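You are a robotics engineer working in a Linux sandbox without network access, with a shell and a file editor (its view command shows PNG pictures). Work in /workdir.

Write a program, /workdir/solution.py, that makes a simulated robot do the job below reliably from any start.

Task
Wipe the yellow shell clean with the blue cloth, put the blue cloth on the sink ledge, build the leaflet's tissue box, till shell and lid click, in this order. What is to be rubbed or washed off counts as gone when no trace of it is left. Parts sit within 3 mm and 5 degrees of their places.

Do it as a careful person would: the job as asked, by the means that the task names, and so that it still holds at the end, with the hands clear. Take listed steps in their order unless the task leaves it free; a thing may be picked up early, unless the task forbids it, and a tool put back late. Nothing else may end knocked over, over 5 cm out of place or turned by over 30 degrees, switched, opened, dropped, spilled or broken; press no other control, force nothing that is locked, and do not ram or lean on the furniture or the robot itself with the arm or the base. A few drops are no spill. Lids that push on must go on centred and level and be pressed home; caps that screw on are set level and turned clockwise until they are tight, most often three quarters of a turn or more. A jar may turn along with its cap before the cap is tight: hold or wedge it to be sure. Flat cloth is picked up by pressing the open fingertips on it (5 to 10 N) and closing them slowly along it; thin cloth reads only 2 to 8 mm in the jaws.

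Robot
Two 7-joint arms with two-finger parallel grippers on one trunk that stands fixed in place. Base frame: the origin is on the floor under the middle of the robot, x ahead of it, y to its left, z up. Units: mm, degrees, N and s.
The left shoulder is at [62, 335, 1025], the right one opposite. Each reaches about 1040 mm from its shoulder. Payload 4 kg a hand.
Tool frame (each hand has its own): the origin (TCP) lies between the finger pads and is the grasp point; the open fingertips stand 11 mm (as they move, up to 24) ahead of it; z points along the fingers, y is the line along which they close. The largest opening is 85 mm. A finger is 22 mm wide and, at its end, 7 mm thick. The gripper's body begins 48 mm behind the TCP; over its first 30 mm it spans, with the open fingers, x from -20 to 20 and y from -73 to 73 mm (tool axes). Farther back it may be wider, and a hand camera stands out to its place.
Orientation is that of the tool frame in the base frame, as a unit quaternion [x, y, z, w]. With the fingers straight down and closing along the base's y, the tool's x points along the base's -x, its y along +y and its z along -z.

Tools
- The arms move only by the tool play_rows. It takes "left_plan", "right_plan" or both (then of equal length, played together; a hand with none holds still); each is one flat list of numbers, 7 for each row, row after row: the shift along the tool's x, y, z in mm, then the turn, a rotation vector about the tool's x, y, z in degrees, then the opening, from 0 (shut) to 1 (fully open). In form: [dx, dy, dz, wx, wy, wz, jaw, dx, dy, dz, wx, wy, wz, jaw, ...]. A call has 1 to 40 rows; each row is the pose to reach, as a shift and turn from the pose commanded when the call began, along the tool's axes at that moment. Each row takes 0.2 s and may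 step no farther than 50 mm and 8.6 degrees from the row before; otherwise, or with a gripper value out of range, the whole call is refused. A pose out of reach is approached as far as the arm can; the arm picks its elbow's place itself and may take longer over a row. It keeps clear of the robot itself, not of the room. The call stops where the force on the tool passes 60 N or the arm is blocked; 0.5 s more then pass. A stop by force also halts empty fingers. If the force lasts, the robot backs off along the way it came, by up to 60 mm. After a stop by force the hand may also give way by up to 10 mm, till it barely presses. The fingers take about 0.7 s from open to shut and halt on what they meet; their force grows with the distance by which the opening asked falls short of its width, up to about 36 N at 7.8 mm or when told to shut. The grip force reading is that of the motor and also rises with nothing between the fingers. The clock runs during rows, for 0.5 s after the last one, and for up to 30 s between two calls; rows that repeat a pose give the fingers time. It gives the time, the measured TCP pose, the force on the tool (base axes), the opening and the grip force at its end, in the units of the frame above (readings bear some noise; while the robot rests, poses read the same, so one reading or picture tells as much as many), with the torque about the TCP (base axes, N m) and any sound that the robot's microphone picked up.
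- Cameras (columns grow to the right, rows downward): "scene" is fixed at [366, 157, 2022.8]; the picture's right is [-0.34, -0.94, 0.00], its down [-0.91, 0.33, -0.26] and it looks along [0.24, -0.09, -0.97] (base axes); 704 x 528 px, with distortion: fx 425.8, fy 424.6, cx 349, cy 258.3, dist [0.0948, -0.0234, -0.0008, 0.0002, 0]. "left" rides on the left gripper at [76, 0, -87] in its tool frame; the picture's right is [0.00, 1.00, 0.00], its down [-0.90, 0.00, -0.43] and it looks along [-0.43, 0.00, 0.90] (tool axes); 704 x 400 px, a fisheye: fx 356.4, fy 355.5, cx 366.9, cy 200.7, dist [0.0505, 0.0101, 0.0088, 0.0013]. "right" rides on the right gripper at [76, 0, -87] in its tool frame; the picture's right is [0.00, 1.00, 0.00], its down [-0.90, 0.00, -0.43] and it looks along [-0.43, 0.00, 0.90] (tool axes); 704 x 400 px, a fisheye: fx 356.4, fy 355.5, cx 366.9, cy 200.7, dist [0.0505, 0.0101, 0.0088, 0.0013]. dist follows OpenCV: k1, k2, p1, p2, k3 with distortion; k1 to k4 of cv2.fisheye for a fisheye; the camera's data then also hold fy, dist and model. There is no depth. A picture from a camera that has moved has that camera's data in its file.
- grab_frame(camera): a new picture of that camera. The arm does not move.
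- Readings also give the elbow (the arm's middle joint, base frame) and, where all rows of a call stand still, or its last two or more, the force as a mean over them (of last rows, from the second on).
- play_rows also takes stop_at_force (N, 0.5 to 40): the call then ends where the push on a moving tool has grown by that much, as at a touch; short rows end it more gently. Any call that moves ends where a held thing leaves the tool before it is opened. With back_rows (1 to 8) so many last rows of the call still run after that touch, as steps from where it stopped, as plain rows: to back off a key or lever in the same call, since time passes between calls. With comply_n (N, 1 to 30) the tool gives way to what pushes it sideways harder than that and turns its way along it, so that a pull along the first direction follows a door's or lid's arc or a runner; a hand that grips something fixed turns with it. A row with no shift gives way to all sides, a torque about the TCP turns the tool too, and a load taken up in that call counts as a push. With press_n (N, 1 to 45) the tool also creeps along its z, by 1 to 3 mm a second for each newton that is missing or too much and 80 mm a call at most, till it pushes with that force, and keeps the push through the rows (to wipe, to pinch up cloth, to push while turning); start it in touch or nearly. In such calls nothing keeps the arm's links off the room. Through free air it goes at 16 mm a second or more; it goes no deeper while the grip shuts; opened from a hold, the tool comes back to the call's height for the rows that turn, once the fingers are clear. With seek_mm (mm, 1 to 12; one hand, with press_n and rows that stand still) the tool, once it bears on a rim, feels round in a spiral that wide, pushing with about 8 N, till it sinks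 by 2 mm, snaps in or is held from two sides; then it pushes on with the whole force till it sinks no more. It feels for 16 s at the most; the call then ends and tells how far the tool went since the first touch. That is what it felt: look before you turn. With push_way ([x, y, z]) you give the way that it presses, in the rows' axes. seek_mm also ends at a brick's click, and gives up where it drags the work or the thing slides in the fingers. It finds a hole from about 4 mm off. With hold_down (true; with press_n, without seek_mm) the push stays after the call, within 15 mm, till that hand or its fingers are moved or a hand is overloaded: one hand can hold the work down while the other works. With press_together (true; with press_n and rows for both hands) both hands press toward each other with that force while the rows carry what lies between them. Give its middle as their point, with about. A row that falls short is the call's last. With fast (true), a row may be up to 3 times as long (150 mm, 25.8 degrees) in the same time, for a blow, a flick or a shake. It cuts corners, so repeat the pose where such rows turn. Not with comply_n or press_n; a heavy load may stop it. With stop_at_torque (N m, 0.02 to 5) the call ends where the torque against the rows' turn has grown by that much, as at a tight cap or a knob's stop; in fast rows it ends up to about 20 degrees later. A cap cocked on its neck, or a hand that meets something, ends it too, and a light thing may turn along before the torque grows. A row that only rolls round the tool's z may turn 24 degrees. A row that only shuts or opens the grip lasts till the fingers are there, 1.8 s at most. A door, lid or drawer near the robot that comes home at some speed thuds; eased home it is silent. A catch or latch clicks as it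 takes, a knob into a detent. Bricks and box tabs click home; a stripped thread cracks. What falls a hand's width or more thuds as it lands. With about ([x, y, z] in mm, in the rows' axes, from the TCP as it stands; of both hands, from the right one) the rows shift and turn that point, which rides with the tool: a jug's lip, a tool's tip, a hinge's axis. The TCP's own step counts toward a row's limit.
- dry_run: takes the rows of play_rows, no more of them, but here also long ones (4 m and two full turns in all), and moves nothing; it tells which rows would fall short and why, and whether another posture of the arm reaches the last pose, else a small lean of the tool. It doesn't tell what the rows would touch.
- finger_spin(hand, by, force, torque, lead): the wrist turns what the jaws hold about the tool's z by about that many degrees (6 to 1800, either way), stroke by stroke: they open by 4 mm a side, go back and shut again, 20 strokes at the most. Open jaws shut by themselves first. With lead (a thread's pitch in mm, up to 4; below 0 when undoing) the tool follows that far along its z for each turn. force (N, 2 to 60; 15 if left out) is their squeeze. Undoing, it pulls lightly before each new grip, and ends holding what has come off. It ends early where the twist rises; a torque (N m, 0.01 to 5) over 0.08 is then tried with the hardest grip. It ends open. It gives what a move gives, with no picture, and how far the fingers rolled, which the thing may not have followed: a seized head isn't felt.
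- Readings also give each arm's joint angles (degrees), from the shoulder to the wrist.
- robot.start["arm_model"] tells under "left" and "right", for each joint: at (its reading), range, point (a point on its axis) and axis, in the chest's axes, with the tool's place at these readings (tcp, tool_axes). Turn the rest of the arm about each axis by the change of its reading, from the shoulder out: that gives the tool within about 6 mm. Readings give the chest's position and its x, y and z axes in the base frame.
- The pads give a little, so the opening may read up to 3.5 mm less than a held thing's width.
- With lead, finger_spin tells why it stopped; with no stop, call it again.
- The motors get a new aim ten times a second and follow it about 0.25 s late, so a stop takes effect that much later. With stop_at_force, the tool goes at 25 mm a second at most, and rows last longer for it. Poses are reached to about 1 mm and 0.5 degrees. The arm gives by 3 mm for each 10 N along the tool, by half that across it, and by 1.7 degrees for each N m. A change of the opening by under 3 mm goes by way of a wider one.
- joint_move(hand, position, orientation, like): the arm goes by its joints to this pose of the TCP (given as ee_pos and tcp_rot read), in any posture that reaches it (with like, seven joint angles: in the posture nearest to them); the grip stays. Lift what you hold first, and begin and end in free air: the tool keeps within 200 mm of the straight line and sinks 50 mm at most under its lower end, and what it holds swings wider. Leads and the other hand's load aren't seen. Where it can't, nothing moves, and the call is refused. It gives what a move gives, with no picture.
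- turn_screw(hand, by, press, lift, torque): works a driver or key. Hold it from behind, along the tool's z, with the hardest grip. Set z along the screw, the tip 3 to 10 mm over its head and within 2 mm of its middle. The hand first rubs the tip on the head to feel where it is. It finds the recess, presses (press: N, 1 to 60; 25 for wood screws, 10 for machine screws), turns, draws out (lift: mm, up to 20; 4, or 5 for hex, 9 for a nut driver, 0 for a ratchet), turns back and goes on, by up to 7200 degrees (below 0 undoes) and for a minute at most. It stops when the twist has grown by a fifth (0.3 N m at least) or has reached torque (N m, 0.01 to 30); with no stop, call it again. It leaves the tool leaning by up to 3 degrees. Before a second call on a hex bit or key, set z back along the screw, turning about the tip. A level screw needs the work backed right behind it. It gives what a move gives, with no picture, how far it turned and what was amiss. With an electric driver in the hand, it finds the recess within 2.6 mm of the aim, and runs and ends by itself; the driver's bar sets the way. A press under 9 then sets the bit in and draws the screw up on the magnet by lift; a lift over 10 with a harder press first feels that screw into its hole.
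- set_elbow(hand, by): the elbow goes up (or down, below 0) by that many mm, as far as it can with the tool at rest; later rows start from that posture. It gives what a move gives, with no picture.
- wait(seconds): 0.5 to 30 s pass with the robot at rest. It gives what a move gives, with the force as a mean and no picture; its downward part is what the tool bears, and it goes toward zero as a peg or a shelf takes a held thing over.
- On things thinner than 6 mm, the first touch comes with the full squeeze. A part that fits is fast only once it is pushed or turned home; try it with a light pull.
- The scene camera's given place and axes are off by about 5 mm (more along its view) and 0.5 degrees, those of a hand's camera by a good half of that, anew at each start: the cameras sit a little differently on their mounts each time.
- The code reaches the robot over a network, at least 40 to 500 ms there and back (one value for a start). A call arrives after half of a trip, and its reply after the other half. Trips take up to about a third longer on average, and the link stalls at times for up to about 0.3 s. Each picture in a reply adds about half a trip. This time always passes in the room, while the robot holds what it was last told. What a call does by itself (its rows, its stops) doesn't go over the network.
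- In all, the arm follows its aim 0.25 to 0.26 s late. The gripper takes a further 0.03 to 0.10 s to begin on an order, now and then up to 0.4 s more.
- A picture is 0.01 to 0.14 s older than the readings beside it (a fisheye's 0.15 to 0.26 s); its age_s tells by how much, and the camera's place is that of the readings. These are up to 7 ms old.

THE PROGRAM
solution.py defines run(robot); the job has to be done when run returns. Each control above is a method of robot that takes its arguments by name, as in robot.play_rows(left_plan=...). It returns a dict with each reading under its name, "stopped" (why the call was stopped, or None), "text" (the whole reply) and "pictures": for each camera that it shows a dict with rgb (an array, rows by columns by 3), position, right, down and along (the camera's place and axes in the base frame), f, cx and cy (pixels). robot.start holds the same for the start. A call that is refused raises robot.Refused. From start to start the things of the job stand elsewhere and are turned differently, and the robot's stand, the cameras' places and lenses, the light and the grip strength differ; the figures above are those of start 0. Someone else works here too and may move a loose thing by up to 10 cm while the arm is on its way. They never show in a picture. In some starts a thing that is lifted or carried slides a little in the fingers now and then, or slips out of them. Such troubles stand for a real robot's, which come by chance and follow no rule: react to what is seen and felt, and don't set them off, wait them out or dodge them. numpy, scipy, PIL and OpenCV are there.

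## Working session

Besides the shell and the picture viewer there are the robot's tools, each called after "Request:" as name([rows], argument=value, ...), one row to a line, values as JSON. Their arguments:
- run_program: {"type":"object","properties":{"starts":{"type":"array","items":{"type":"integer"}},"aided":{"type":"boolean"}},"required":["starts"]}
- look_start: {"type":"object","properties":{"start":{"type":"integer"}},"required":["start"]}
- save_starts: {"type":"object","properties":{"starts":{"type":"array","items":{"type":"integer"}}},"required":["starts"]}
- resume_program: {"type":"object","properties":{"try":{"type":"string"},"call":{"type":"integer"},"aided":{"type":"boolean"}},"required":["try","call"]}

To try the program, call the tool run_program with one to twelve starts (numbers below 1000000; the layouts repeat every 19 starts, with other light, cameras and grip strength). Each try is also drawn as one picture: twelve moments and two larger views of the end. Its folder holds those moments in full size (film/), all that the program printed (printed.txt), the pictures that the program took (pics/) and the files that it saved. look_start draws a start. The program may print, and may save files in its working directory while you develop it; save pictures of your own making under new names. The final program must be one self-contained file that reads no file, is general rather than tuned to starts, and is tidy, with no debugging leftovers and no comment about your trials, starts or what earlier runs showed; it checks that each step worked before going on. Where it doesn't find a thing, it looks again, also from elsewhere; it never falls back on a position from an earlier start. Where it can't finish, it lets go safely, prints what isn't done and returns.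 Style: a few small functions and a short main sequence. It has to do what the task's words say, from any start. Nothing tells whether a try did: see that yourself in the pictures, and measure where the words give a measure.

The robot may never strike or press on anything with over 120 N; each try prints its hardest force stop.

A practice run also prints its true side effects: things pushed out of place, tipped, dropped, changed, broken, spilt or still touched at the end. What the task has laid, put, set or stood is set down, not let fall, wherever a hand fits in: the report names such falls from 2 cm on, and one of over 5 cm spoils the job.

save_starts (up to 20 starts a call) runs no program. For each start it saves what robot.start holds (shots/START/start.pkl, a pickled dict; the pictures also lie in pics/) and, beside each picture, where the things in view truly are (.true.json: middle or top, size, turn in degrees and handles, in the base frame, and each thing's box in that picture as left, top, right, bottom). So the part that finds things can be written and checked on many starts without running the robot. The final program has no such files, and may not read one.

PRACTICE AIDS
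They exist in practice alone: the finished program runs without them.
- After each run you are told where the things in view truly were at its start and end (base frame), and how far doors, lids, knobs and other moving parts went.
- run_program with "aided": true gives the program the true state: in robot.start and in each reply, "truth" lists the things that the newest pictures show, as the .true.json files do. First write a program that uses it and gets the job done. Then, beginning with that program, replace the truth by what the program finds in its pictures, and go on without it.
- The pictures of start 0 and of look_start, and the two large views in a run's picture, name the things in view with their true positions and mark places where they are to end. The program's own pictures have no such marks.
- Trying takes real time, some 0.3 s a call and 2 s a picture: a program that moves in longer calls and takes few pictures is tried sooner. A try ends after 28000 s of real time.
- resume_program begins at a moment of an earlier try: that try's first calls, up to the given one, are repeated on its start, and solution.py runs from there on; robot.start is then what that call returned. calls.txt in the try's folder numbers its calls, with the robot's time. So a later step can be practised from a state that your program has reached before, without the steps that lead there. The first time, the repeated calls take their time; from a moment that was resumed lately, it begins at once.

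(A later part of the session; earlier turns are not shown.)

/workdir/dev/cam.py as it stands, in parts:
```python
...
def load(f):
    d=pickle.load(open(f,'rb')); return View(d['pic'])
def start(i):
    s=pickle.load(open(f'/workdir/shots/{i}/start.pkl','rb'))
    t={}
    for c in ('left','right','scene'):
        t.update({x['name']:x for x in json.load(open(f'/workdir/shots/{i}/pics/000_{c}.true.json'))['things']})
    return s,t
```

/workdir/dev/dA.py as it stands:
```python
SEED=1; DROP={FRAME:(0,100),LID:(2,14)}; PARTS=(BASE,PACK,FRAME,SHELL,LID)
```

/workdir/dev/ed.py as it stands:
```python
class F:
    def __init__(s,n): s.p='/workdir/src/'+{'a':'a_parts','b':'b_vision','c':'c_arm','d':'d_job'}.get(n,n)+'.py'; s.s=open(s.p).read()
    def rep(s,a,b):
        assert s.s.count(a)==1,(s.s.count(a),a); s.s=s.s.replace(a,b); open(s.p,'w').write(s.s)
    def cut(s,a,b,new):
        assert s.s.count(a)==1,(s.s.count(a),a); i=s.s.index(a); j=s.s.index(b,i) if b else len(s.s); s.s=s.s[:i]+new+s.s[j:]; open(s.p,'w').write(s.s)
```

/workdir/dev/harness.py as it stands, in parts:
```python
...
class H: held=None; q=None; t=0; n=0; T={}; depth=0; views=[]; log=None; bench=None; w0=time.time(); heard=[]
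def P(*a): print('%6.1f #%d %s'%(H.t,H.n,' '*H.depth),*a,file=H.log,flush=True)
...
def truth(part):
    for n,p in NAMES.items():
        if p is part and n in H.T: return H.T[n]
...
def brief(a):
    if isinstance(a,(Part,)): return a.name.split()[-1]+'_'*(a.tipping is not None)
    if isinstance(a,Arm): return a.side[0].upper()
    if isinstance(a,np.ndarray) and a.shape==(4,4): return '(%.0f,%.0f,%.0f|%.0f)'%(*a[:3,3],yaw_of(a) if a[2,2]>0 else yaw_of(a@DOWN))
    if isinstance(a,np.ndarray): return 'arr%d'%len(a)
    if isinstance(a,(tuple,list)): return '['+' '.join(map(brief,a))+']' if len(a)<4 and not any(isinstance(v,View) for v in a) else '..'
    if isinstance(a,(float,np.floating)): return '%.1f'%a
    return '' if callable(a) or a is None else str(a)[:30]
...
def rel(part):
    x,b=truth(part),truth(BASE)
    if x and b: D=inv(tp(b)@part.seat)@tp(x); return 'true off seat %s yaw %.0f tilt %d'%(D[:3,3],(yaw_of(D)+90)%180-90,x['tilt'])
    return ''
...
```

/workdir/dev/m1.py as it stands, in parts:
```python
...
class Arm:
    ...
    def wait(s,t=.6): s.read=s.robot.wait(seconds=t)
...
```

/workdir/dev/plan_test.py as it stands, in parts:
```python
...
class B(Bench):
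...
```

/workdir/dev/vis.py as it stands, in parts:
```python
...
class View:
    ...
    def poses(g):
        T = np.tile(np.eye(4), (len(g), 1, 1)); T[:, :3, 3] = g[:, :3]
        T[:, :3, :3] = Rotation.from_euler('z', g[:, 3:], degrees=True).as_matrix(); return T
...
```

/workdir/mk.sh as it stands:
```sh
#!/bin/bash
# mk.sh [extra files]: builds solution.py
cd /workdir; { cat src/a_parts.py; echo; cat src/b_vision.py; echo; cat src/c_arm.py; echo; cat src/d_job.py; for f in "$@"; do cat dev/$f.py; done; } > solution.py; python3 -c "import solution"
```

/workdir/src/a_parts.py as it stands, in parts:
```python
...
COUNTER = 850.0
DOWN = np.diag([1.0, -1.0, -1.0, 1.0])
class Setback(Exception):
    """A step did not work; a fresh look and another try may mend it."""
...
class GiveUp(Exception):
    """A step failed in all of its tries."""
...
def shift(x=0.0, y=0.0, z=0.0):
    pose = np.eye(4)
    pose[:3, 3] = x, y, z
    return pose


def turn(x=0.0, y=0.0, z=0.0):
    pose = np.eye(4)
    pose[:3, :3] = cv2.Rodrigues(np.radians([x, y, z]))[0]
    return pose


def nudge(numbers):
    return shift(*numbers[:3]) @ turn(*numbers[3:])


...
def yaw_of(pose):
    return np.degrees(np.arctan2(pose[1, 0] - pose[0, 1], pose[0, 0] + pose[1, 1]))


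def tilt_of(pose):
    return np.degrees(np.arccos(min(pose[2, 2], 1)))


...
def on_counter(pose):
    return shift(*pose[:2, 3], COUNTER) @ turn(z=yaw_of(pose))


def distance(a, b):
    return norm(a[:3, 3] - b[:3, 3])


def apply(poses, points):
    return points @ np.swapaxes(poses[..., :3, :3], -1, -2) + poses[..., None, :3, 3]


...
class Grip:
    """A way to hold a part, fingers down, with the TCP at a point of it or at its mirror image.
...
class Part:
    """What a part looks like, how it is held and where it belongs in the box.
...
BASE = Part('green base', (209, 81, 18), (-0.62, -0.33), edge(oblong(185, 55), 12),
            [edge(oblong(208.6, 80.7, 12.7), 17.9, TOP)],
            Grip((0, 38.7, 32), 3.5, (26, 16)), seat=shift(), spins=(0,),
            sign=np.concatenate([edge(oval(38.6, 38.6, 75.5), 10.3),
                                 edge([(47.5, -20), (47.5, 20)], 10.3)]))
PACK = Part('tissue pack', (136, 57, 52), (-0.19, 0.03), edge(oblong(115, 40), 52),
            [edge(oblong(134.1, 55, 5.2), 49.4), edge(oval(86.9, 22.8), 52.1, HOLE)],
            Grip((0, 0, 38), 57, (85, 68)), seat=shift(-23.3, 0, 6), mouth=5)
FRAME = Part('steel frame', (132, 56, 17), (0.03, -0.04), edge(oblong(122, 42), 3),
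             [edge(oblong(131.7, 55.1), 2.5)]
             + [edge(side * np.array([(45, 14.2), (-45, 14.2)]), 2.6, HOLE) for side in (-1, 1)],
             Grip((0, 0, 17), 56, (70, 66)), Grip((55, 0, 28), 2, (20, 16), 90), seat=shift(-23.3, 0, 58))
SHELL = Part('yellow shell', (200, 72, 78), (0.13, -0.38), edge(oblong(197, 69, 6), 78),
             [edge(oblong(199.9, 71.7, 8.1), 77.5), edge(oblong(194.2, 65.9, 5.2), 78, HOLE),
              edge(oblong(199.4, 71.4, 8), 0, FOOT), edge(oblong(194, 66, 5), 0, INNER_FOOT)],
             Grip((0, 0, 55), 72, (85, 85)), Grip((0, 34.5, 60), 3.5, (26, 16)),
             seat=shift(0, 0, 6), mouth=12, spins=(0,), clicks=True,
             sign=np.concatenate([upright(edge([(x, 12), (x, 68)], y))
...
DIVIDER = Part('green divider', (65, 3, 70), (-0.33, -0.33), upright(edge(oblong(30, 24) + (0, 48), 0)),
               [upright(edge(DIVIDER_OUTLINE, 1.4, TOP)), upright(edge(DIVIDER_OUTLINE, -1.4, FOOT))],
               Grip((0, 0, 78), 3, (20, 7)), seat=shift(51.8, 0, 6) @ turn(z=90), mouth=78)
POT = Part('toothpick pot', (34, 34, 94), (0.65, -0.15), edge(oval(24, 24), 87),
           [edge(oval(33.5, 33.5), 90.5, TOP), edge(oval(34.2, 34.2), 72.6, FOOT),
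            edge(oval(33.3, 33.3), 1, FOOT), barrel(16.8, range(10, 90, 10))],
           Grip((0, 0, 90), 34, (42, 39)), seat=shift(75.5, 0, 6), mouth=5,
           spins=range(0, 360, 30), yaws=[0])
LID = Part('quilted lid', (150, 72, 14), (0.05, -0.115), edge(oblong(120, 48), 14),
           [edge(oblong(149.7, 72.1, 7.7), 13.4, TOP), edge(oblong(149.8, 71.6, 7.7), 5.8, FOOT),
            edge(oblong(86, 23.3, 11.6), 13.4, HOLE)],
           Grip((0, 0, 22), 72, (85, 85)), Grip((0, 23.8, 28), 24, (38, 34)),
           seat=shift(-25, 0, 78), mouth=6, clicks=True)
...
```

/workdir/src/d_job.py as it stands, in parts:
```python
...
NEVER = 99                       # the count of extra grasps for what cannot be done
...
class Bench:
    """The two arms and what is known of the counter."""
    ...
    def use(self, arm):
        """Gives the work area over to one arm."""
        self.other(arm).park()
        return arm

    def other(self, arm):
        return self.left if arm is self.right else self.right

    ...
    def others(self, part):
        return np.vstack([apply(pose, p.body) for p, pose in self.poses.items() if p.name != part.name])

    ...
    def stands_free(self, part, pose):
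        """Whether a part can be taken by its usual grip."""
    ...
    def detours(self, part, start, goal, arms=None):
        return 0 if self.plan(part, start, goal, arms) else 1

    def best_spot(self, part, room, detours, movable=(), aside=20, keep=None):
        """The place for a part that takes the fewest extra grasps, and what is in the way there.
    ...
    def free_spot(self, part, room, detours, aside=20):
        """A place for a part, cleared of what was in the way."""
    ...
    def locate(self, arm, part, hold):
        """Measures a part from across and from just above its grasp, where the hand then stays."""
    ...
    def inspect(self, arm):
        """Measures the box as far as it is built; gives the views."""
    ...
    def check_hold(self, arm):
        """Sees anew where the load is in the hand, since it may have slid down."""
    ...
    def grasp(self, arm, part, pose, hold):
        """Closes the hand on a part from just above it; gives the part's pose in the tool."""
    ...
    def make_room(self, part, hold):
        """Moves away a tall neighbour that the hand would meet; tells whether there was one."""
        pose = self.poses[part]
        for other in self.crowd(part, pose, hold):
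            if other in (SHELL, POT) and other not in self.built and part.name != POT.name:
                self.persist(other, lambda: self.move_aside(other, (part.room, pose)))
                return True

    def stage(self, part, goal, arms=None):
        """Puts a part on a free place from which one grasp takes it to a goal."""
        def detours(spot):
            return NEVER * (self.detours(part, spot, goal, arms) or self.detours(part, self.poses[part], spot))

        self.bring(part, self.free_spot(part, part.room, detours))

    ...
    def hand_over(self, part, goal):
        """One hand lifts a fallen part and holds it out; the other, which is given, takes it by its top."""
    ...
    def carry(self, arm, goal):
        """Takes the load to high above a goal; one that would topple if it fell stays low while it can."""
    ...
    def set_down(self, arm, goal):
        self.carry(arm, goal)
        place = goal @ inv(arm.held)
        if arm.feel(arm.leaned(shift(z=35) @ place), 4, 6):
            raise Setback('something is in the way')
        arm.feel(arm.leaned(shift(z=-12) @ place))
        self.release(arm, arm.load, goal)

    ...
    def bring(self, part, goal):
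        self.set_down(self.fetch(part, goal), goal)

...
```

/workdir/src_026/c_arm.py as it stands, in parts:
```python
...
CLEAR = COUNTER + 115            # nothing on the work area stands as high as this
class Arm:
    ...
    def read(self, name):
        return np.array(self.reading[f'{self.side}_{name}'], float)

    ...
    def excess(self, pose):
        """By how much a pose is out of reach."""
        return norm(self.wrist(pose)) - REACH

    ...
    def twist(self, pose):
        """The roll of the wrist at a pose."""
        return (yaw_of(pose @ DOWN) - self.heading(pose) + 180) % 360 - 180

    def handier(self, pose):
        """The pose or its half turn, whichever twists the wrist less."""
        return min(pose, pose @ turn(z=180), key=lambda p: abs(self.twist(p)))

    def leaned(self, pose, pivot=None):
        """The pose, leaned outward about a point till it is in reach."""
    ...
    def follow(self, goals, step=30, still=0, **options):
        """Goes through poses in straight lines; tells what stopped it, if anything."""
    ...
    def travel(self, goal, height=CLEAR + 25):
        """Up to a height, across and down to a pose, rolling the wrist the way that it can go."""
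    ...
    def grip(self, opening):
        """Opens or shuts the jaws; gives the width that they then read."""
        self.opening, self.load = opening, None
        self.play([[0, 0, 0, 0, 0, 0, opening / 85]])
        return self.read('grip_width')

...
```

View /workdir/v/a.png

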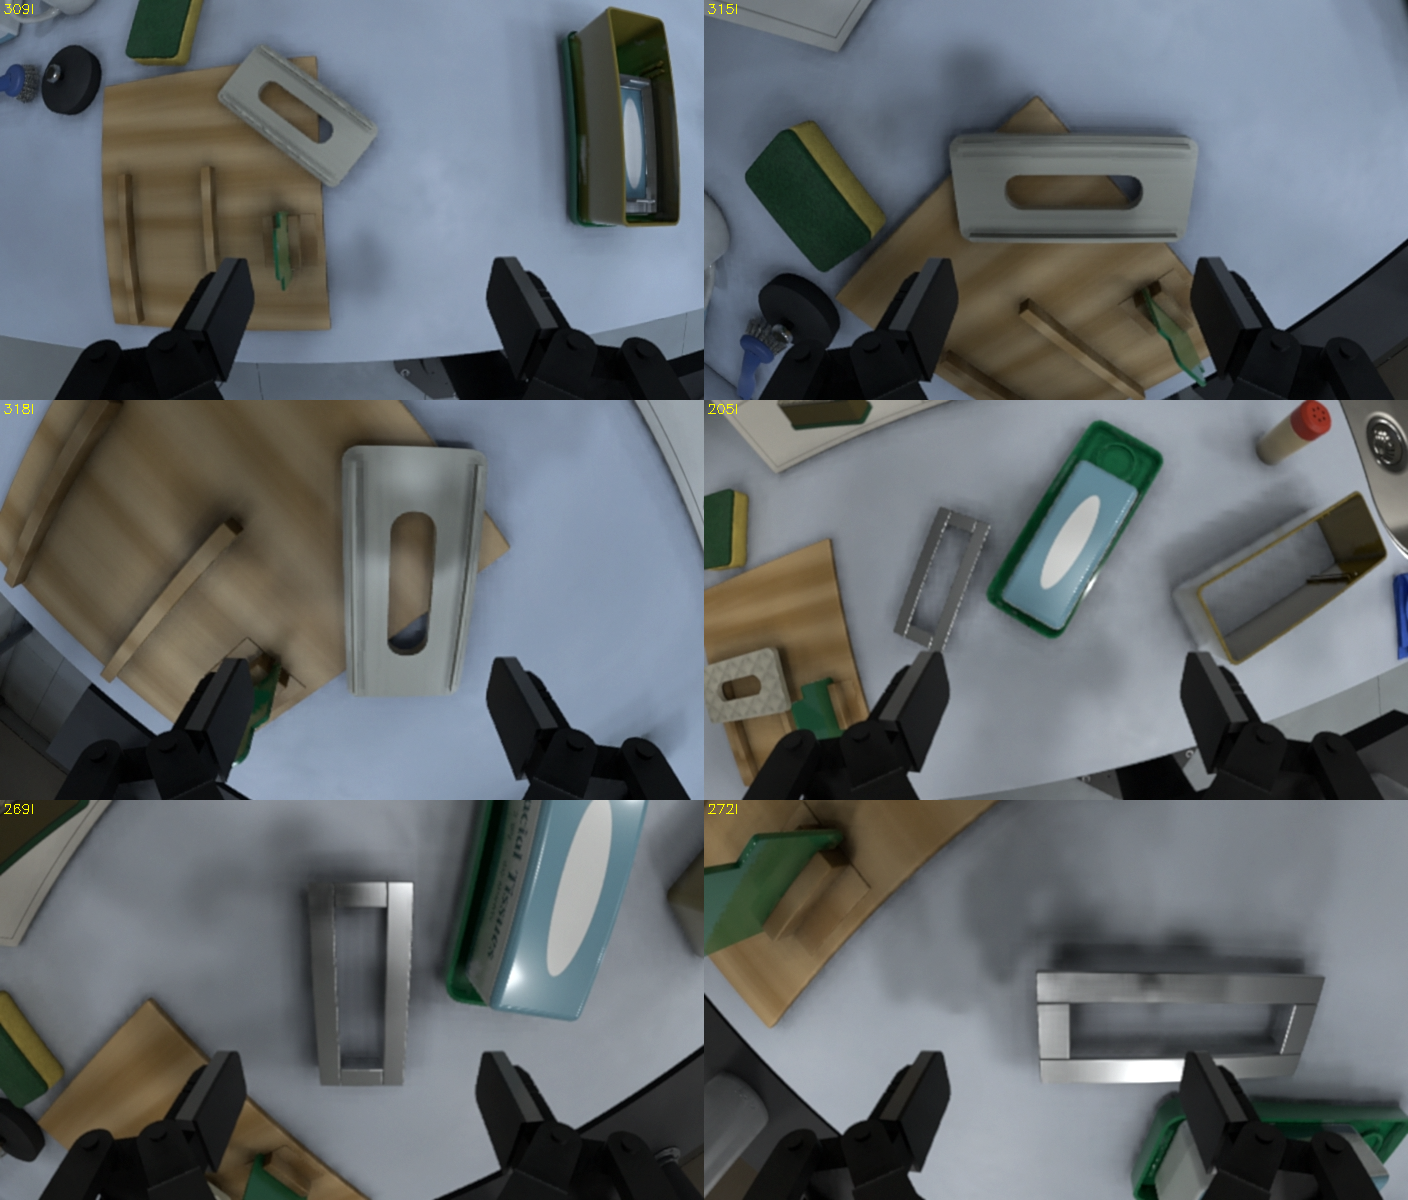

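```bash
cd /workdir; sed -n '/#278  PRESS/,$p' runs/025_start105/log.txt | cut -c1-130 | grep -v "w 85\." | head -40; cat dev/lidx.py | head -30; python3 - <<'E'
import pickle
s=pickle.load(open('/workdir/shots/0/start.pkl','rb'))
m=s['arm_model']['left']
print([ (j['range']) for j in m['joints']] if 'joints' in m else m)
E
grep -h "heard" runs/02[1-7]*/log.txt | sed 's/.*heard/heard/' | sort | uniq -c
```

```text
 519.5 #278  PRESS
 521.1 #279        .z 988.5 F [ 0.3 -0.3 -0.3] w 40.4 [[928.0, 942.0], [856.0, 934.0], [850.0, 868.0]]
 522.0 #280        .z 979.1 F [-0.2 -0.6  0.5] w 40.4 [[928.0, 942.0], [856.0, 934.0], [850.0, 868.0]]
 524.4 #281        .z 964.7 F [-0.1  1.1  1.1] w 40.4 [[928.0, 942.0], [856.0, 934.0], [850.0, 868.0]]
 524.4 #281   = feel touch (621,-12,965|-1) short 6.4 F [-0.1  1.1  1.1]
 524.4 #281  nominal 964.31875
 526.1 #282        .z 964.6 F [-0.2  1.1  7.3] w 40.8 [[928.0, 942.0], [856.0, 934.0], [850.0, 868.0]]
 526.1 #282   = press 6 z 964.6 F [-0.2  1.1  7.3]
 527.8 #283        .z 964.6 F [-1.6  1.2 10.7] w 40.8 [[928.0, 942.0], [856.0, 934.0], [850.0, 868.0]]
 527.8 #283   = press 10 z 964.6 F [-1.6  1.2 10.7]
 529.5 #284        .z 964.5 F [-1.7  1.1 14.5] w 41.2 [[928.0, 942.0], [856.0, 934.0], [850.0, 868.0]]
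 529.5 #284   = press 14 z 964.5 F [-1.7  1.1 14.5]
 531.9 #285        .z 964.7 F [-2.2  3.2 19.6] w 40.1 [[928.0, 942.0], [856.0, 934.0], [850.0, 868.0]]
 531.9 #285   = press 20 z 964.7 F [-2.2  3.2 19.6]
 533.7 #286        .z 988.3 F [0.6 0.4 0.4] w 40.5 [[928.0, 942.0], [856.0, 934.0], [850.0, 868.0]]
 535.0 #287  PULL
 560.0 #304   = grasp L w 72.1 lean 0
 561.0 #305        .z 950.6 F [-0.4 -0.9  0.1] w 72.1 [[928.0, 942.0], [856.0, 934.0], [850.0, 868.0]]
 561.9 #306        .z 951.7 F [-0.4  1.2 -2.5] w 72.1 [[929.0, 943.0], [857.0, 935.0], [851.0, 869.0]]
 562.8 #307        .z 953.3 F [ 1.2  0.1 -2.7] w 72.1 [[931.0, 945.0], [858.0, 937.0], [852.0, 871.0]]
 563.8 #308        .z 955.4 F [-0.5 -0.3 -1.4] w 72.1 [[933.0, 947.0], [861.0, 939.0], [854.0, 873.0]]
 564.7 #309        .z 956.7 F [ 0.4  0.  -2.9] w 72.1 [[934.0, 948.0], [862.0, 940.0], [856.0, 874.0]]
 565.6 #310        .z 958.0 F [-0.5 -1.1 -3.4] w 72.1 [[935.0, 950.0], [863.0, 942.0], [857.0, 875.0]]
 566.7 #311     ~MOVED shell [598.0, -11.0, 902.0] -> [597.0, -11.0, 896.0] yaw 179.0 179.0 tilt 0 tcp [621. -12. 952.]
 566.7 #311     ~MOVED base [598.0, -11.0, 866.0] -> [597.0, -11.0, 860.0] yaw 179.0 179.0 tilt 0 tcp [621. -12. 952.]
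 566.7 #311        .z 951.6 F [-0.3  0.2 -2.7] w 72.1 [[929.0, 943.0], [857.0, 935.0], [851.0, 869.0]]
 566.7 #311  DROP 2
 571.0 #315  PRESS
 572.6 #316        .z 983.5 F [ 0.   0.  -0.6] w 40.1 [[928.0, 942.0], [856.0, 934.0], [850.0, 868.0]]
 573.5 #317        .z 979.4 F [ 0.4 -1.   0.2] w 40.1 [[928.0, 942.0], [856.0, 934.0], [850.0, 868.0]]
 575.9 #318        .z 964.4 F [0.1 0.5 0. ] w 40.1 [[928.0, 942.0], [856.0, 934.0], [850.0, 868.0]]
 575.9 #318   = feel touch (622,-12,964|-1) short 6.1 F [0.1 0.5 0. ]
 575.9 #318  nominal 964.31875
 577.6 #319        .z 964.4 F [ 0.5 -0.2  6. ] w 40.1 [[928.0, 942.0], [856.0, 934.0], [850.0, 868.0]]
 577.6 #319   = press 6 z 964.4 F [ 0.5 -0.2  6. ]
 579.3 #320        .z 964.3 F [-1.   0.7 10.5] w 40.1 [[928.0, 942.0], [856.0, 934.0], [850.0, 868.0]]
 579.3 #320   = press 10 z 964.3 F [-1.   0.7 10.5]
 581.0 #321        .z 964.3 F [-1.9  0.9 14.5] w 40.8 [[928.0, 942.0], [856.0, 934.0], [850.0, 868.0]]
 581.0 #321   = press 14 z 964.3 F [-1.9  0.9 14.5]
 582.9 #322        .z 964.2 F [-1.   0.4 20.3] w 40.8 [[928.0, 942.0], [856.0, 934.0], [850.0, 868.0]]

# ---- lid latch experiments
PARTS=(BASE,SHELL,LID)
_tr=Arm.take_reply; H.talk=False
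def take_reply(arm,reply):
    arm.reading=reply
    if H.talk and 'left_ee_pos' in reply: P('      .z %.1f F %s w %.1f'%(arm.pose[2,3],arm.read('wrist_force'),arm.read('grip_width')),[H.T[n]['foot_top_z'] for n in ('quilted lid','yellow shell','green box base')])
    return _tr(arm,reply)
Arm.take_reply=take_reply
_click=Bench.click
def click(b,arm):
    H.talk=arm.load is LID; return _click(b,arm)
Bench.click=click
_build=Bench.build
def build(b):
    _build(b); arm=min(b.arms,key=lambda a:distance(a.pose,b.poses[BASE])); seat=b.poses[LID]
    for drop in (9,2):
        H.talk=False; P('PULL'); hold=min(LID.holds,key=lambda h:norm(rotvec(inv(arm.pose)@seat@h)))
        arm.travel(shift(z=30)@seat@hold,0); b.grasp(arm,LID,seat,hold); H.talk=True
        for i in range(6): arm.rise(1.5)
        arm.follow([shift(z=drop)@seat@hold],5); P('DROP',drop); arm.grip(85); arm.rise(30); arm.look()
        P('PRESS'); arm.grip(40); tip=arm.handier(seat@shift(z=14)@DOWN)@shift(z=-fingertip(40)); arm.travel(shift(z=15)@tip,0); arm.feel(shift(z=-6)@tip,4,3); P('nominal',tip[2,3])
        for f in (6,10,14,20): arm.press(f)
        arm.rise(40); arm.grip(85)
Bench.build=build
{'at': [21.04, 22.59, -17.52, 75.36, 6.69, 83.04, 141.9], 'range': [[-175.0, 175.0], [-126.0, 126.0], [-175.0, 175.0], [2.0, 145.0], [-175.0, 175.0], [-117.0, 117.0], [-175.0, 175.0]], 'point': [[60.0, 330.0, -128.4], [61.9, 335.0, 0.0], [139.7, 311.9, 194.2], [211.3, 277.9, 389.2], [370.2, 145.2, 364.7], [452.9, 80.2, 351.8], [452.8, 80.0, 184.4]], 'axis': [[0.0, 0.0, -1.0], [0.359, 0.9333, 0.0], [0.3586, -0.1379, 0.9233], [0.6017, 0.7903, -0.1156], [0.7811, -0.6125, -0.1212], [0.617, 0.7869, 0.0001], [0.0001, 0.0, -1.0]], 'slides': [False, False, False, False, False, False, False], 'tcp': [452.8, 80.1, 42.3], 'tool_axes':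 [[-1.0, -0.0001, -0.0001], [-0.0001, 1.0, 0.0], [0.0001, 0.0, -1.0]]}
      2 heard: pop
     46 heard: snap
      8 heard: thud
      1 heard: thud, thud, thud, thud
```

```bash
cd /workdir; grep -l "heard: pop" runs/*/log.txt; for f in $(grep -l "heard: pop" runs/*/log.txt); do grep -B6 -A3 "heard: pop" $f | cut -c1-160; done; grep -n "PRESS\|rot" runs/024_start105/printed.txt; ls runs/024_start105/film; grep -n -A3 "play_rows" runs/024_start105/calls.txt | sed -n 1,2p
```

```text
runs/015_start26/log.txt
runs/026_start101/log.txt
runs/026_start104/log.txt
 484.0 #307    = spot divider True err [-39.3 -42.1 -17.1] yaw -87.9 tilt 4.7/0 ag 0.69
 484.0 #307  fit_in divider
 491.3 #313    = inspect L err [-0.1 -0.1  0. ] yaw -0.3 tilt 0.0/0 ag 0.81
 501.7 #319    = locate divider err [-33.6 -38.2 -15.9] yaw -88.6 tilt 4.4/0 ag [0.48, 0.54]
 503.3 #320      ~MOVED pack [693.0, 157.0, 882.0] -> [690.0, 155.0, 882.0] yaw 105.0 106.0 tilt 0 tcp [658. 189. 950.]
 503.3 #320      ~MOVED frame [695.0, 155.0, 916.0] -> [690.0, 152.0, 916.0] yaw 105.0 106.0 tilt 0 tcp [658. 189. 950.]
 503.3 #320      ~ heard: pop
 504.1 #321      ~ heard: snap
 513.6 #327      ~ heard: pop
 513.6 #327      ~stop stopped in row 4 (left hand): the arm was blocked (hand on something outside); the commanded pose is now the m
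 514.7 #328    = feel touch (660,189,950|-73) short 38.4 F [-0.3  0.6  0.7]
 514.7 #328   !! Setback grasp the fingers met something
 954.9 #521    = locate lid err [0.1 1.2 1.1] yaw 0.3 tilt 8.8/9 ag [0.94, 0.9]
 977.6 #535      ~MOVED shell [548.0, -10.0, 894.0] -> [520.0, -9.0, 897.0] yaw 90.0 90.0 tilt 7 tcp [541. -26. 945.]
 977.6 #535      ~MOVED base [550.0, -10.0, 858.0] -> [526.0, -9.0, 855.0] yaw 90.0 91.0 tilt 14 tcp [541. -26. 945.]
 977.6 #535      ~MOVED pack [545.0, -34.0, 881.0] -> [521.0, -34.0, 877.0] yaw 90.0 90.0 tilt 14 tcp [541. -26. 945.]
 977.6 #535      ~MOVED frame [542.0, -33.0, 915.0] -> [512.0, -33.0, 911.0] yaw 90.0 91.0 tilt 14 tcp [541. -26. 945.]
 977.6 #535      ~MOVED lid [538.0, -26.0, 928.0] -> [509.0, -25.0, 928.0] yaw 90.0 90.0 tilt 18 tcp [541. -26. 945.]
 977.6 #535      ~ heard: pop
 977.6 #535   !! Setback grasp the grasp missed w [84.8, 32.3]
 977.6 #535  let_go
 978.6 #536      ~MOVED shell [520.0, -9.0, 897.0] -> [518.0, -9.0, 891.0] yaw 90.0 90.0 tilt 14 tcp [540. -26. 945.]
1337.2 #748     bring lid (455,-5,850|-60)
1349.2 #754       = locate lid err [ 0.4 -2.3  1. ] yaw -0.0 tilt 20.6/21 ag [0.85, 0.85]
1376.2 #769         ~MOVED shell [597.0, 73.0, 895.0] -> [601.0, 75.0, 898.0] yaw -58.0 -57.0 tilt 2 tcp [586.  89. 951.]
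1376.2 #769         ~MOVED base [597.0, 73.0, 859.0] -> [600.0, 74.0, 859.0] yaw -58.0 -57.0 tilt 0 tcp [586.  89. 951.]
1376.2 #769         ~MOVED pack [589.0, 94.0, 882.0] -> [592.0, 96.0, 882.0] yaw 122.0 123.0 tilt 0 tcp [586.  89. 951.]
1376.2 #769         ~MOVED frame [589.0, 95.0, 916.0] -> [593.0, 98.0, 916.0] yaw 122.0 123.0 tilt 0 tcp [586.  89. 951.]
1376.2 #769         ~ heard: pop
1376.2 #769      !! Setback grasp the grasp missed w [75.3, 85.1]
1376.2 #769  let_go
1378.2 #770      ~MOVED shell [601.0, 75.0, 898.0] -> [601.0, 75.0, 901.0] yaw -57.0 -57.0 tilt 10 tcp [586.  89. 951.]
00_0s.png
01_41s.png
02_66s.png
03_121s.png
04_172s.png
05_244s.png
06_305s.png
07_425s.png
08_584s.png
09_762s.png
10_847s.png
11_979s.png
3:3 17.8 s play_rows
4-4 19.3 s wait
```

```bash
cd /workdir/dev; cat > e3.py <<'E'
from ed import F
a=F('a')
a.rep('''        self.twin, self.tipping = None, None
''','''        self.twin = self.tipping = self.lift = None
''')
a.rep("        return self.pinch if hold[:2, 3].any() else self.grip\n","        return self.grip if any(hold is usual for usual in self.grip.holds) else self.pinch\n")
a.rep('''        self.twin.twin, self.twin.tipping = self, tipping
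        return self.twin
''','''        self.twin.twin, self.twin.tipping = self, tipping
        return self.twin

    def overturned(self, lift, grip, pinch):
        """Makes a flat part's twin: it lies upside down and looks the same, but higher by lift."""
        rise = np.outer([1, 0, 0, 0], [0, 0, lift])
        self.twin = Part(self.name, self.size, self.colour, self.patch + rise, [self.edges + rise], grip, pinch)
        self.twin.twin, self.twin.tipping, self.lift = self, shift(z=self.size[2]) @ turn(x=180), lift
''')
a.rep("PARTS = (BASE,","""FRAME.overturned(14.5, Grip((40, 0, 29), 56, (70, 66)), Grip((0, 21, 34), 13.5, (26, 22)))
LID.overturned(-5.8, Grip((40, 0, 17), 72, (85, 85)), Grip((0, 23.8, 24), 24, (38, 34)))
PARTS = (BASE,""")
c=F('c')
c.rep("self.opening, self.clicked = 85, False","self.opening, self.clicks = 85, 0      # clicks: tabs heard to snap in, less those that popped out")
c.rep("            self.clicked = sound != 'pop'\n","            self.clicks += -1 if sound == 'pop' else 1\n")
d=F('d')
d.rep("shapes = [part, part.twin] if part.twin else [part]","shapes = [part, part.twin] if part in (DIVIDER, POT) else [part]")
d.cut('''        if part.twin in self.poses and part.tipping is None:
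            return self.hand_over(part, goal)''',"    def hand_over",'''        for _ in range(6):
            start, fallen = self.poses[part], part.tipping is None and part.twin in self.poses
            if fallen and self.stands_free(part, goal):
                return self.hand_over(part, goal)
            plan = not fallen and self.plan(part, start, goal, arms)
            if not plan:
                self.stage(part, goal, arms)
                continue
            arm, self.poses[part], hold = plan
            if self.make_room(part, hold):
                continue
            if goal[2, 3] > COUNTER + 3 and self.built:
                self.inspect(arm)
            pose = self.locate(arm, part, hold)
            if part.lift and tilt_of(pose) < 3 and abs(pose[2, 3] - COUNTER - part.lift) < 2.8:
                self.poses[part.twin] = on_counter(pose)
            elif distance(pose, start) < 25 and abs(yaw_of(inv(plan[1]) @ pose)) < 20:
                arm.held, arm.load = self.grasp(arm, part, pose, hold), part
                arm.rise(45 if part is DIVIDER else 28, 7)
                return arm
        raise Setback('it keeps changing its place')

''')
d.rep('''        meeting = (shift(min(self.low[0] + 220, 690), 0, CLEAR + 55)
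                   @ turn(x=-45 * giver.sign) @ turn(z=-90 * giver.sign))
''','''        lean = tilt_of(fallen.tipping) / 2
        meeting = (shift(min(self.low[0] + 220, 690), 0, CLEAR + 1.3 * lean)
                   @ turn(x=-lean * giver.sign) @ turn(z=-90 * giver.sign))
''')
d.cut("    def carry(self, arm, goal):","    def set_down",'''    def carry(self, arm, goal):
        """Takes the load to above a goal; one that a fall would tip over stays low while it can."""
        over = shift(z=CLEAR + 12 - goal[2, 3]) @ goal @ inv(arm.held)
        body, things = apply(arm.pose @ arm.held, arm.load.body), self.others(arm.load)
        things = things[things[:, 2] > body[:, 2].min() - 15, :2]
        line = np.linspace(arm.pose[:3, 3], [*over[:2, 3], arm.pose[2, 3]], 40)
        swing = norm((body - line[0])[:, :2], axis=1).max() + 35
        free = (norm(line[:, None, :2] - things, axis=2) > swing).all(1) & (arm.load not in (BASE, PACK, SHELL))
        self.use(arm)
        if free[0]:
            arm.travel(arm.leaned(shift(*line[free.cumprod().sum() - 1] - over[:3, 3]) @ over), 0)
        if not free.all():
            arm.travel(arm.leaned(over), over[2, 3])
        self.check_hold(arm)

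''')
d.rep('''    def click(self, arm):
''','''    def clicked(self):
        """Whether one more part has clicked in than has been built in."""
        return self.left.clicks + self.right.clicks > sum(part.clicks for part in self.built)

    def click(self, arm):
''')
d.rep("            if not arm.clicked:","            if not self.clicked():")
d.rep("        return arm.clicked\n","        return self.clicked()\n")
d.rep("            return any(arm.clicked for arm in self.arms)","            return self.clicked()")
d.rep("        self.left.clicked = self.right.clicked = False\n","")
a.rep("np.degrees(np.arccos(min(pose[2, 2], 1)))","np.degrees(np.arccos(np.clip(pose[2, 2], -1, 1)))")
E
python3 e3.py; cat > drop3.py <<'E'

# ---- injector 2: FLIP: parts that the hand turns over and drops on the counter once; DROP as in drop2
H.rng=None; H.drop={}; H.flip=None
_play=Arm.play
def fall(self,p):
    self.reading=self.robot.play_rows(**{self.side+'_plan':[0,0,0,0,0,0,min((self.read('grip_width')+25)/85,1)]*2+[0,0,-20,0,0,0,1]})
    self.reading=self.robot.wait(seconds=1.5); self.robot.grab_frame(camera='scene'); x=truth(p); P('LANDED',x['centre'],'tilt',x['tilt'],rel(p))
    self.load=None; self.opening=85
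def play(self,rows,**o):
    p=self.load; b=H.bench
    if H.rng is None:
        H.rng=np.random.default_rng(int(self.robot.start['pictures']['left']['rgb'].sum())+SEED); H.drop={q:H.rng.uniform(*r) for q,r in DROP.items()}
    if p in H.drop and b.built and not o:
        rows=np.array(rows,float); seat=b.poses[BASE]@p.seat
        d=[norm((self.pose@nudge(r[:6])@self.held-seat)[:2,3]) for r in rows]
        if min(d)<H.drop[p]:
            k=int(np.argmax(np.array(d)<H.drop[p])); want=H.drop.pop(p)
            if k:
                f=(d[k-1]-want)/(d[k-1]-d[k]); rows[k,:3]=rows[k-1,:3]+f*(rows[k,:3]-rows[k-1,:3])
            _play(self,rows[:k+1]); P('DROP',brief(p),'at %.0f'%want,brief(self.pose)); fall(self,p)
            raise Setback('it slipped out of the fingers',shift(*self.pose[:2,3],COUNTER))
    return _play(self,rows,**o)
Arm.play=play
_insert=Bench.insert
def insert(b,arm,p):
    if p in FLIP:
        FLIP.remove(p); s=b.best_spot(p,[(-p.size/2-(30,60,300),p.size/2+(30,60,300))],lambda s:0 if abs(yaw_of(s))<20 and arm.excess(s@DOWN)<-60 else NEVER,aside=200)[0]
        b.carry(arm,s); T=arm.handier(shift(*s[:2,3],COUNTER+150)@DOWN); arm.travel(T)
        arm.travel(shift(z=-30)@T@turn(x=np.sign(T[0,0])*-78),0); P('FLIP',brief(p))
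        arm.grip(arm.read('grip_width')+14); arm.follow([arm.pose@shift(z=-40)],40); arm.travel(shift(z=50)@T); fall(arm,p)
        raise Setback('it slipped out of the fingers',s)
    return _insert(b,arm,p)
Bench.insert=insert
E
cat > kin.py <<'E'
from plan_test import *
for low in (337,387,437,487,537):
  b=B(Rb); b.low=np.array([low,-280.]); 
  for giver in b.arms:
    taker=b.other(giver); meeting=shift(min(low+220,690),0,CLEAR+117)@turn(x=-90*giver.sign)@turn(z=-90*giver.sign)
    f=LID.twin
    print(low,giver.side,[(round(giver.twist(meeting@h)),round(giver.excess(meeting@h))) for h in f.grip.holds],[(round(taker.twist(meeting@f.tipping@h)),round(taker.excess(meeting@f.tipping@h))) for h in LID.grip.holds],(meeting@f.grip.holds[0])[:3,[0,2,3]].T.round().tolist())
E
python3 kin.py
```

```text
337 left [(-90, -216), (90, -216)] [(89, -222), (-91, -222)] [[0.0, -0.0, 1.0], [0.0, -1.0, -0.0], [557.0, 17.0, 1122.0]]
337 right [(90, -216), (-90, -216)] [(-89, -222), (91, -222)] [[0.0, 0.0, 1.0], [0.0, 1.0, -0.0], [557.0, -17.0, 1122.0]]
387 left [(-90, -166), (90, -166)] [(89, -172), (-91, -172)] [[0.0, -0.0, 1.0], [0.0, -1.0, -0.0], [607.0, 17.0, 1122.0]]
387 right [(90, -166), (-90, -166)] [(-89, -172), (91, -172)] [[0.0, 0.0, 1.0], [0.0, 1.0, -0.0], [607.0, -17.0, 1122.0]]
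437 left [(-90, -117), (90, -117)] [(89, -122), (-91, -122)] [[0.0, -0.0, 1.0], [0.0, -1.0, -0.0], [657.0, 17.0, 1122.0]]
437 right [(90, -117), (-90, -117)] [(-89, -122), (91, -122)] [[0.0, 0.0, 1.0], [0.0, 1.0, -0.0], [657.0, -17.0, 1122.0]]
487 left [(-90, -85), (90, -85)] [(89, -89), (-91, -89)] [[0.0, -0.0, 1.0], [0.0, -1.0, -0.0], [690.0, 17.0, 1122.0]]
487 right [(90, -85), (-90, -85)] [(-89, -89), (91, -89)] [[0.0, 0.0, 1.0], [0.0, 1.0, -0.0], [690.0, -17.0, 1122.0]]
537 left [(-90, -85), (90, -85)] [(89, -89), (-91, -89)] [[0.0, -0.0, 1.0], [0.0, -1.0, -0.0], [690.0, 17.0, 1122.0]]
537 right [(90, -85), (-90, -85)] [(-89, -89), (91, -89)] [[0.0, 0.0, 1.0], [0.0, 1.0, -0.0], [690.0, -17.0, 1122.0]]
```

```bash
cd /workdir/dev; python3 - <<'E'
s=open('drop3.py').read(); i=s.index("        FLIP.remove(p)"); j=s.index("    return _insert")
s=s[:i]+'''        FLIP.remove(p); seat=b.poses[BASE]@p.seat; s=b.free_spot(p,p.room,lambda s:NEVER*(b.detours(p,s,seat) or abs(arm.twist(s@inv(arm.held)))>120 or arm.excess(s@DOWN)>-60))
        b.set_down(arm,s); P('FLIP',brief(p)); b.poses[p.twin]=shift(z=-p.lift+2*(p is FRAME))@s; b.bring(p,s); P('FLIPPED',truth(p)['tilt'])
        raise Setback('it slipped out of the fingers',s)
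'''+s[j:]
open('drop3.py','w').write(s)
E
cat > dA.py <<'E'
SEED=2; DROP={}; FLIP=[FRAME,LID]; PARTS=(BASE,PACK,FRAME,SHELL,DIVIDER,LID)
_persist=Bench.persist
def persist(b,*a):
    if H.n>900: raise GiveUp('too long')
    return _persist(b,*a)
Bench.persist=persist
_lg=Bench.let_go
def let_go(b):
    _lg(b)
    if H.n>900 and not getattr(H,'over',0): H.over=1; raise RuntimeError('too long')
Bench.let_go=let_go
E
cd ..; ./mk.sh harness nowipe drop3 dA
```

```text
(no output)
```

Request:
run_program(starts=[8,10,12,15], aided=true)

```text
start 8: the program ran to its end; ended at 941 s after 472 calls; force stops 0; side effects: none; picture: runs/028_start8/film.png
truly, at the start (base frame, mm): blue cloth middle [444.0, -553.0, 856.0], its own corners [[395.0, -440.0, 851.0], [397.0, -458.0, 860.0], [411.0, -443.0, 857.0], [409.0, -448.0, 855.0]], 27% lying open; yellow shell middle [567.0, -326.0, 889.0], turned -106.0 degrees; sink ledge top [437.0, -585.0, 850.0], turned -90.0 degrees; green box base middle [570.0, -6.0, 859.0], turned 53.0 degrees; slim tissue pack middle [642.0, 332.0, 884.0], turned -91.0 degrees; steel press frame middle [442.0, 336.0, 880.0], turned -91.0 degrees; green divider middle [494.0, 208.0, 894.0], turned -91.0 degrees; toothpick pot middle [708.0, -316.0, 897.0], turned 48.0 degrees; quilted lid middle [540.0, 334.0, 879.0], turned -91.0 degrees; pine parts board middle [541.0, 299.0, 861.0], turned -91.0 degrees; tissue box leaflet middle [947.0, 114.0, 983.0], turned -83.0 degrees; sponge middle [755.0, 345.0, 866.0]
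truly, at the end (base frame, mm): blue cloth middle [444.0, -553.0, 856.0], its own corners [[395.0, -440.0, 851.0], [397.0, -458.0, 860.0], [411.0, -443.0, 857.0], [409.0, -448.0, 855.0]], 27% lying open; yellow shell middle [570.0, -7.0, 895.0], turned 52.0 degrees; sink ledge top [437.0, -585.0, 850.0], turned -90.0 degrees; green box base middle [570.0, -7.0, 859.0], turned 52.0 degrees; slim tissue pack middle [556.0, -26.0, 882.0], turned -128.0 degrees; steel press frame middle [556.0, -25.0, 916.0], turned 52.0 degrees; green divider middle [602.0, 34.0, 891.0], turned -128.0 degrees; toothpick pot middle [708.0, -316.0, 897.0], turned 48.0 degrees; quilted lid middle [539.0, 334.0, 879.0], turned -91.0 degrees; pine parts board middle [541.0, 299.0, 861.0], turned -91.0 degrees; sink plug middle [710.0, 480.0, 873.0], turned -90.0 degrees
truly, parts that move: towel dispenser cover turns from 0 (shut) to 80 (open) degrees: 0 at the start, 0 to 0 on the way, 0 at the end; soap pump slides from 0 (shut) to 14 (open) mm: -0 at the start, -0 to -0 on the way, -0 at the end
steel frame: it slipped out of the fingers; trying again
steel frame: it is not where it was; trying again
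Stopped: there is no place for the quilted lid. Not done: building the box.

start 10: the program ran to its end; ended at 1365 s after 662 calls; force stops 0; side effects: none; picture: runs/028_start10/film.png
truly, at the start (base frame, mm): blue cloth middle [494.0, -453.0, 856.0], its own corners [[445.0, -340.0, 851.0], [447.0, -358.0, 860.0], [461.0, -343.0, 857.0], [459.0, -348.0, 855.0]], 27% lying open; yellow shell middle [495.0, -4.0, 889.0], turned -86.0 degrees; sink ledge top [487.0, -485.0, 850.0], turned -90.0 degrees; green box base middle [675.0, -60.0, 859.0], turned -137.0 degrees; slim tissue pack middle [690.0, 150.0, 876.0], turned 64.0 degrees; steel press frame middle [492.0, 419.0, 880.0], turned -87.0 degrees; green divider middle [554.0, 295.0, 894.0], turned -87.0 degrees; toothpick pot middle [559.0, -233.0, 897.0], turned -78.0 degrees; quilted lid middle [590.0, 425.0, 879.0], turned -87.0 degrees; pine parts board middle [594.0, 390.0, 861.0], turned -87.0 degrees
truly, at the end (base frame, mm): blue cloth middle [494.0, -453.0, 856.0], its own corners [[445.0, -340.0, 851.0], [447.0, -358.0, 860.0], [461.0, -343.0, 857.0], [459.0, -348.0, 855.0]], 27% lying open; yellow shell middle [565.0, 3.0, 895.0], turned 150.0 degrees; sink ledge top [487.0, -485.0, 850.0], turned -90.0 degrees; green box base middle [565.0, 3.0, 859.0], turned 150.0 degrees; slim tissue pack middle [586.0, -9.0, 882.0], turned -30.0 degrees; steel press frame middle [586.0, -9.0, 916.0], turned 150.0 degrees; green divider middle [521.0, 30.0, 891.0], turned 150.0 degrees; toothpick pot middle [559.0, -233.0, 897.0], turned -78.0 degrees; quilted lid middle [587.0, -9.0, 935.0], turned 150.0 degrees; pine parts board middle [594.0, 390.0, 861.0], turned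 -87.0 degrees
truly, parts that move: towel dispenser cover turns from 0 (shut) to 80 (open) degrees: 0 at the start, 0 to 0 on the way, 0 at the end
steel frame: the grasp missed; trying again
quilted lid: it slipped out of the fingers; trying again

start 12: the program ran to its end; ended at 1066 s after 605 calls; force stops 0; side effects: none; picture: runs/028_start12/film.png
truly, at the start (base frame, mm): blue cloth middle [394.0, -403.0, 856.0], its own corners [[345.0, -290.0, 851.0], [347.0, -308.0, 860.0], [361.0, -293.0, 857.0], [359.0, -298.0, 855.0]], 27% lying open; yellow shell middle [512.0, -93.0, 889.0], turned 143.0 degrees; sink ledge top [387.0, -435.0, 850.0], turned -90.0 degrees; green box base middle [429.0, 189.0, 859.0], turned -85.0 degrees; slim tissue pack middle [616.0, 297.0, 881.0], turned 138.0 degrees; steel press frame middle [410.0, 490.0, 880.0], turned -90.0 degrees; green divider middle [465.0, 363.0, 894.0], turned -90.0 degrees; toothpick pot middle [539.0, 129.0, 897.0], turned -17.0 degrees; quilted lid middle [508.0, 490.0, 879.0], turned -90.0 degrees; pine parts board middle [510.0, 455.0, 861.0], turned -90.0 degrees
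truly, at the end (base frame, mm): blue cloth middle [394.0, -403.0, 856.0], its own corners [[345.0, -290.0, 851.0], [347.0, -308.0, 860.0], [361.0, -293.0, 857.0], [359.0, -298.0, 855.0]], 27% lying open; yellow shell middle [413.0, 143.0, 895.0], turned 90.0 degrees; sink ledge top [387.0, -435.0, 850.0], turned -90.0 degrees; green box base middle [413.0, 143.0, 859.0], turned 90.0 degrees; slim tissue pack middle [413.0, 120.0, 882.0], turned 90.0 degrees; steel press frame middle [413.0, 120.0, 916.0], turned -90.0 degrees; green divider middle [413.0, 195.0, 891.0], turned -90.0 degrees; toothpick pot middle [539.0, 129.0, 897.0], turned -17.0 degrees; quilted lid middle [413.0, 118.0, 935.0], turned -90.0 degrees; pine parts board middle [510.0, 455.0, 861.0], turned -90.0 degrees; sponge middle [705.0, 495.0, 866.0]; sink plug middle [660.0, 630.0, 873.0], turned -90.0 degrees
truly, parts that move: towel dispenser cover turns from 0 (shut) to 80 (open) degrees: 0 at the start, 0 to 0 on the way, 0 at the end; soap pump slides from 0 (shut) to 14 (open) mm: -0 at the start, -0 to -0 on the way, -0 at the end; left top drawer slides from 0 (shut) to 400 (open) mm: 0 at the start, 0 to 0 on the way, 0 at the end
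steel frame: it slipped out of the fingers; trying again
quilted lid: it slipped out of the fingers; trying again

start 15: the program ran to its end; ended at 932 s after 528 calls; force stops 0; side effects: none; picture: runs/028_start15/film.png
truly, at the start (base frame, mm): blue cloth middle [394.0, -503.0, 856.0], its own corners [[345.0, -390.0, 851.0], [347.0, -408.0, 860.0], [361.0, -393.0, 857.0], [359.0, -398.0, 855.0]], 27% lying open; yellow shell middle [667.0, -236.0, 889.0], turned 72.0 degrees; sink ledge top [387.0, -535.0, 850.0], turned -90.0 degrees; green box base middle [486.0, -109.0, 859.0], turned 114.0 degrees; slim tissue pack middle [510.0, 130.0, 876.0], turned 77.0 degrees; steel press frame middle [410.0, 390.0, 880.0], turned -90.0 degrees; green divider middle [465.0, 263.0, 894.0], turned -90.0 degrees; toothpick pot middle [496.0, -298.0, 897.0], turned -155.0 degrees; quilted lid middle [508.0, 390.0, 879.0], turned -90.0 degrees; pine parts board middle [510.0, 355.0, 861.0], turned -90.0 degrees; tissue box leaflet middle [874.0, 114.0, 983.0], turned -96.0 degrees
truly, at the end (base frame, mm): blue cloth middle [394.0, -503.0, 856.0], its own corners [[345.0, -390.0, 851.0], [347.0, -408.0, 860.0], [361.0, -393.0, 857.0], [359.0, -398.0, 855.0]], 27% lying open; yellow shell middle [667.0, -236.0, 889.0], turned 72.0 degrees; sink ledge top [387.0, -535.0, 850.0], turned -90.0 degrees; green box base middle [486.0, -109.0, 859.0], turned 114.0 degrees; slim tissue pack middle [496.0, -129.0, 882.0], turned 114.0 degrees; steel press frame middle [531.0, -28.0, 868.0], turned 154.0 degrees; green divider middle [465.0, 263.0, 894.0], turned -90.0 degrees; toothpick pot middle [496.0, -298.0, 897.0], turned -155.0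 degrees; quilted lid middle [508.0, 390.0, 879.0], turned -90.0 degrees; pine parts board middle [510.0, 355.0, 861.0], turned -90.0 degrees; sponge middle [705.0, 395.0, 866.0]
tissue pack: it is not where it was; trying again
steel frame: it slipped out of the fingers; trying again
steel frame: it slipped out of the fingers; trying again
steel frame: it slipped out of the fingers; trying again
steel frame: it slipped out of the fingers; trying again
steel frame: it slipped out of the fingers; trying again
steel frame: it slipped out of the fingers; trying again
steel frame: it slipped out of the fingers; trying again
steel frame: it slipped out of the fingers; trying again
Stopped: the steel frame could not be handled. Not done: building the box.
```

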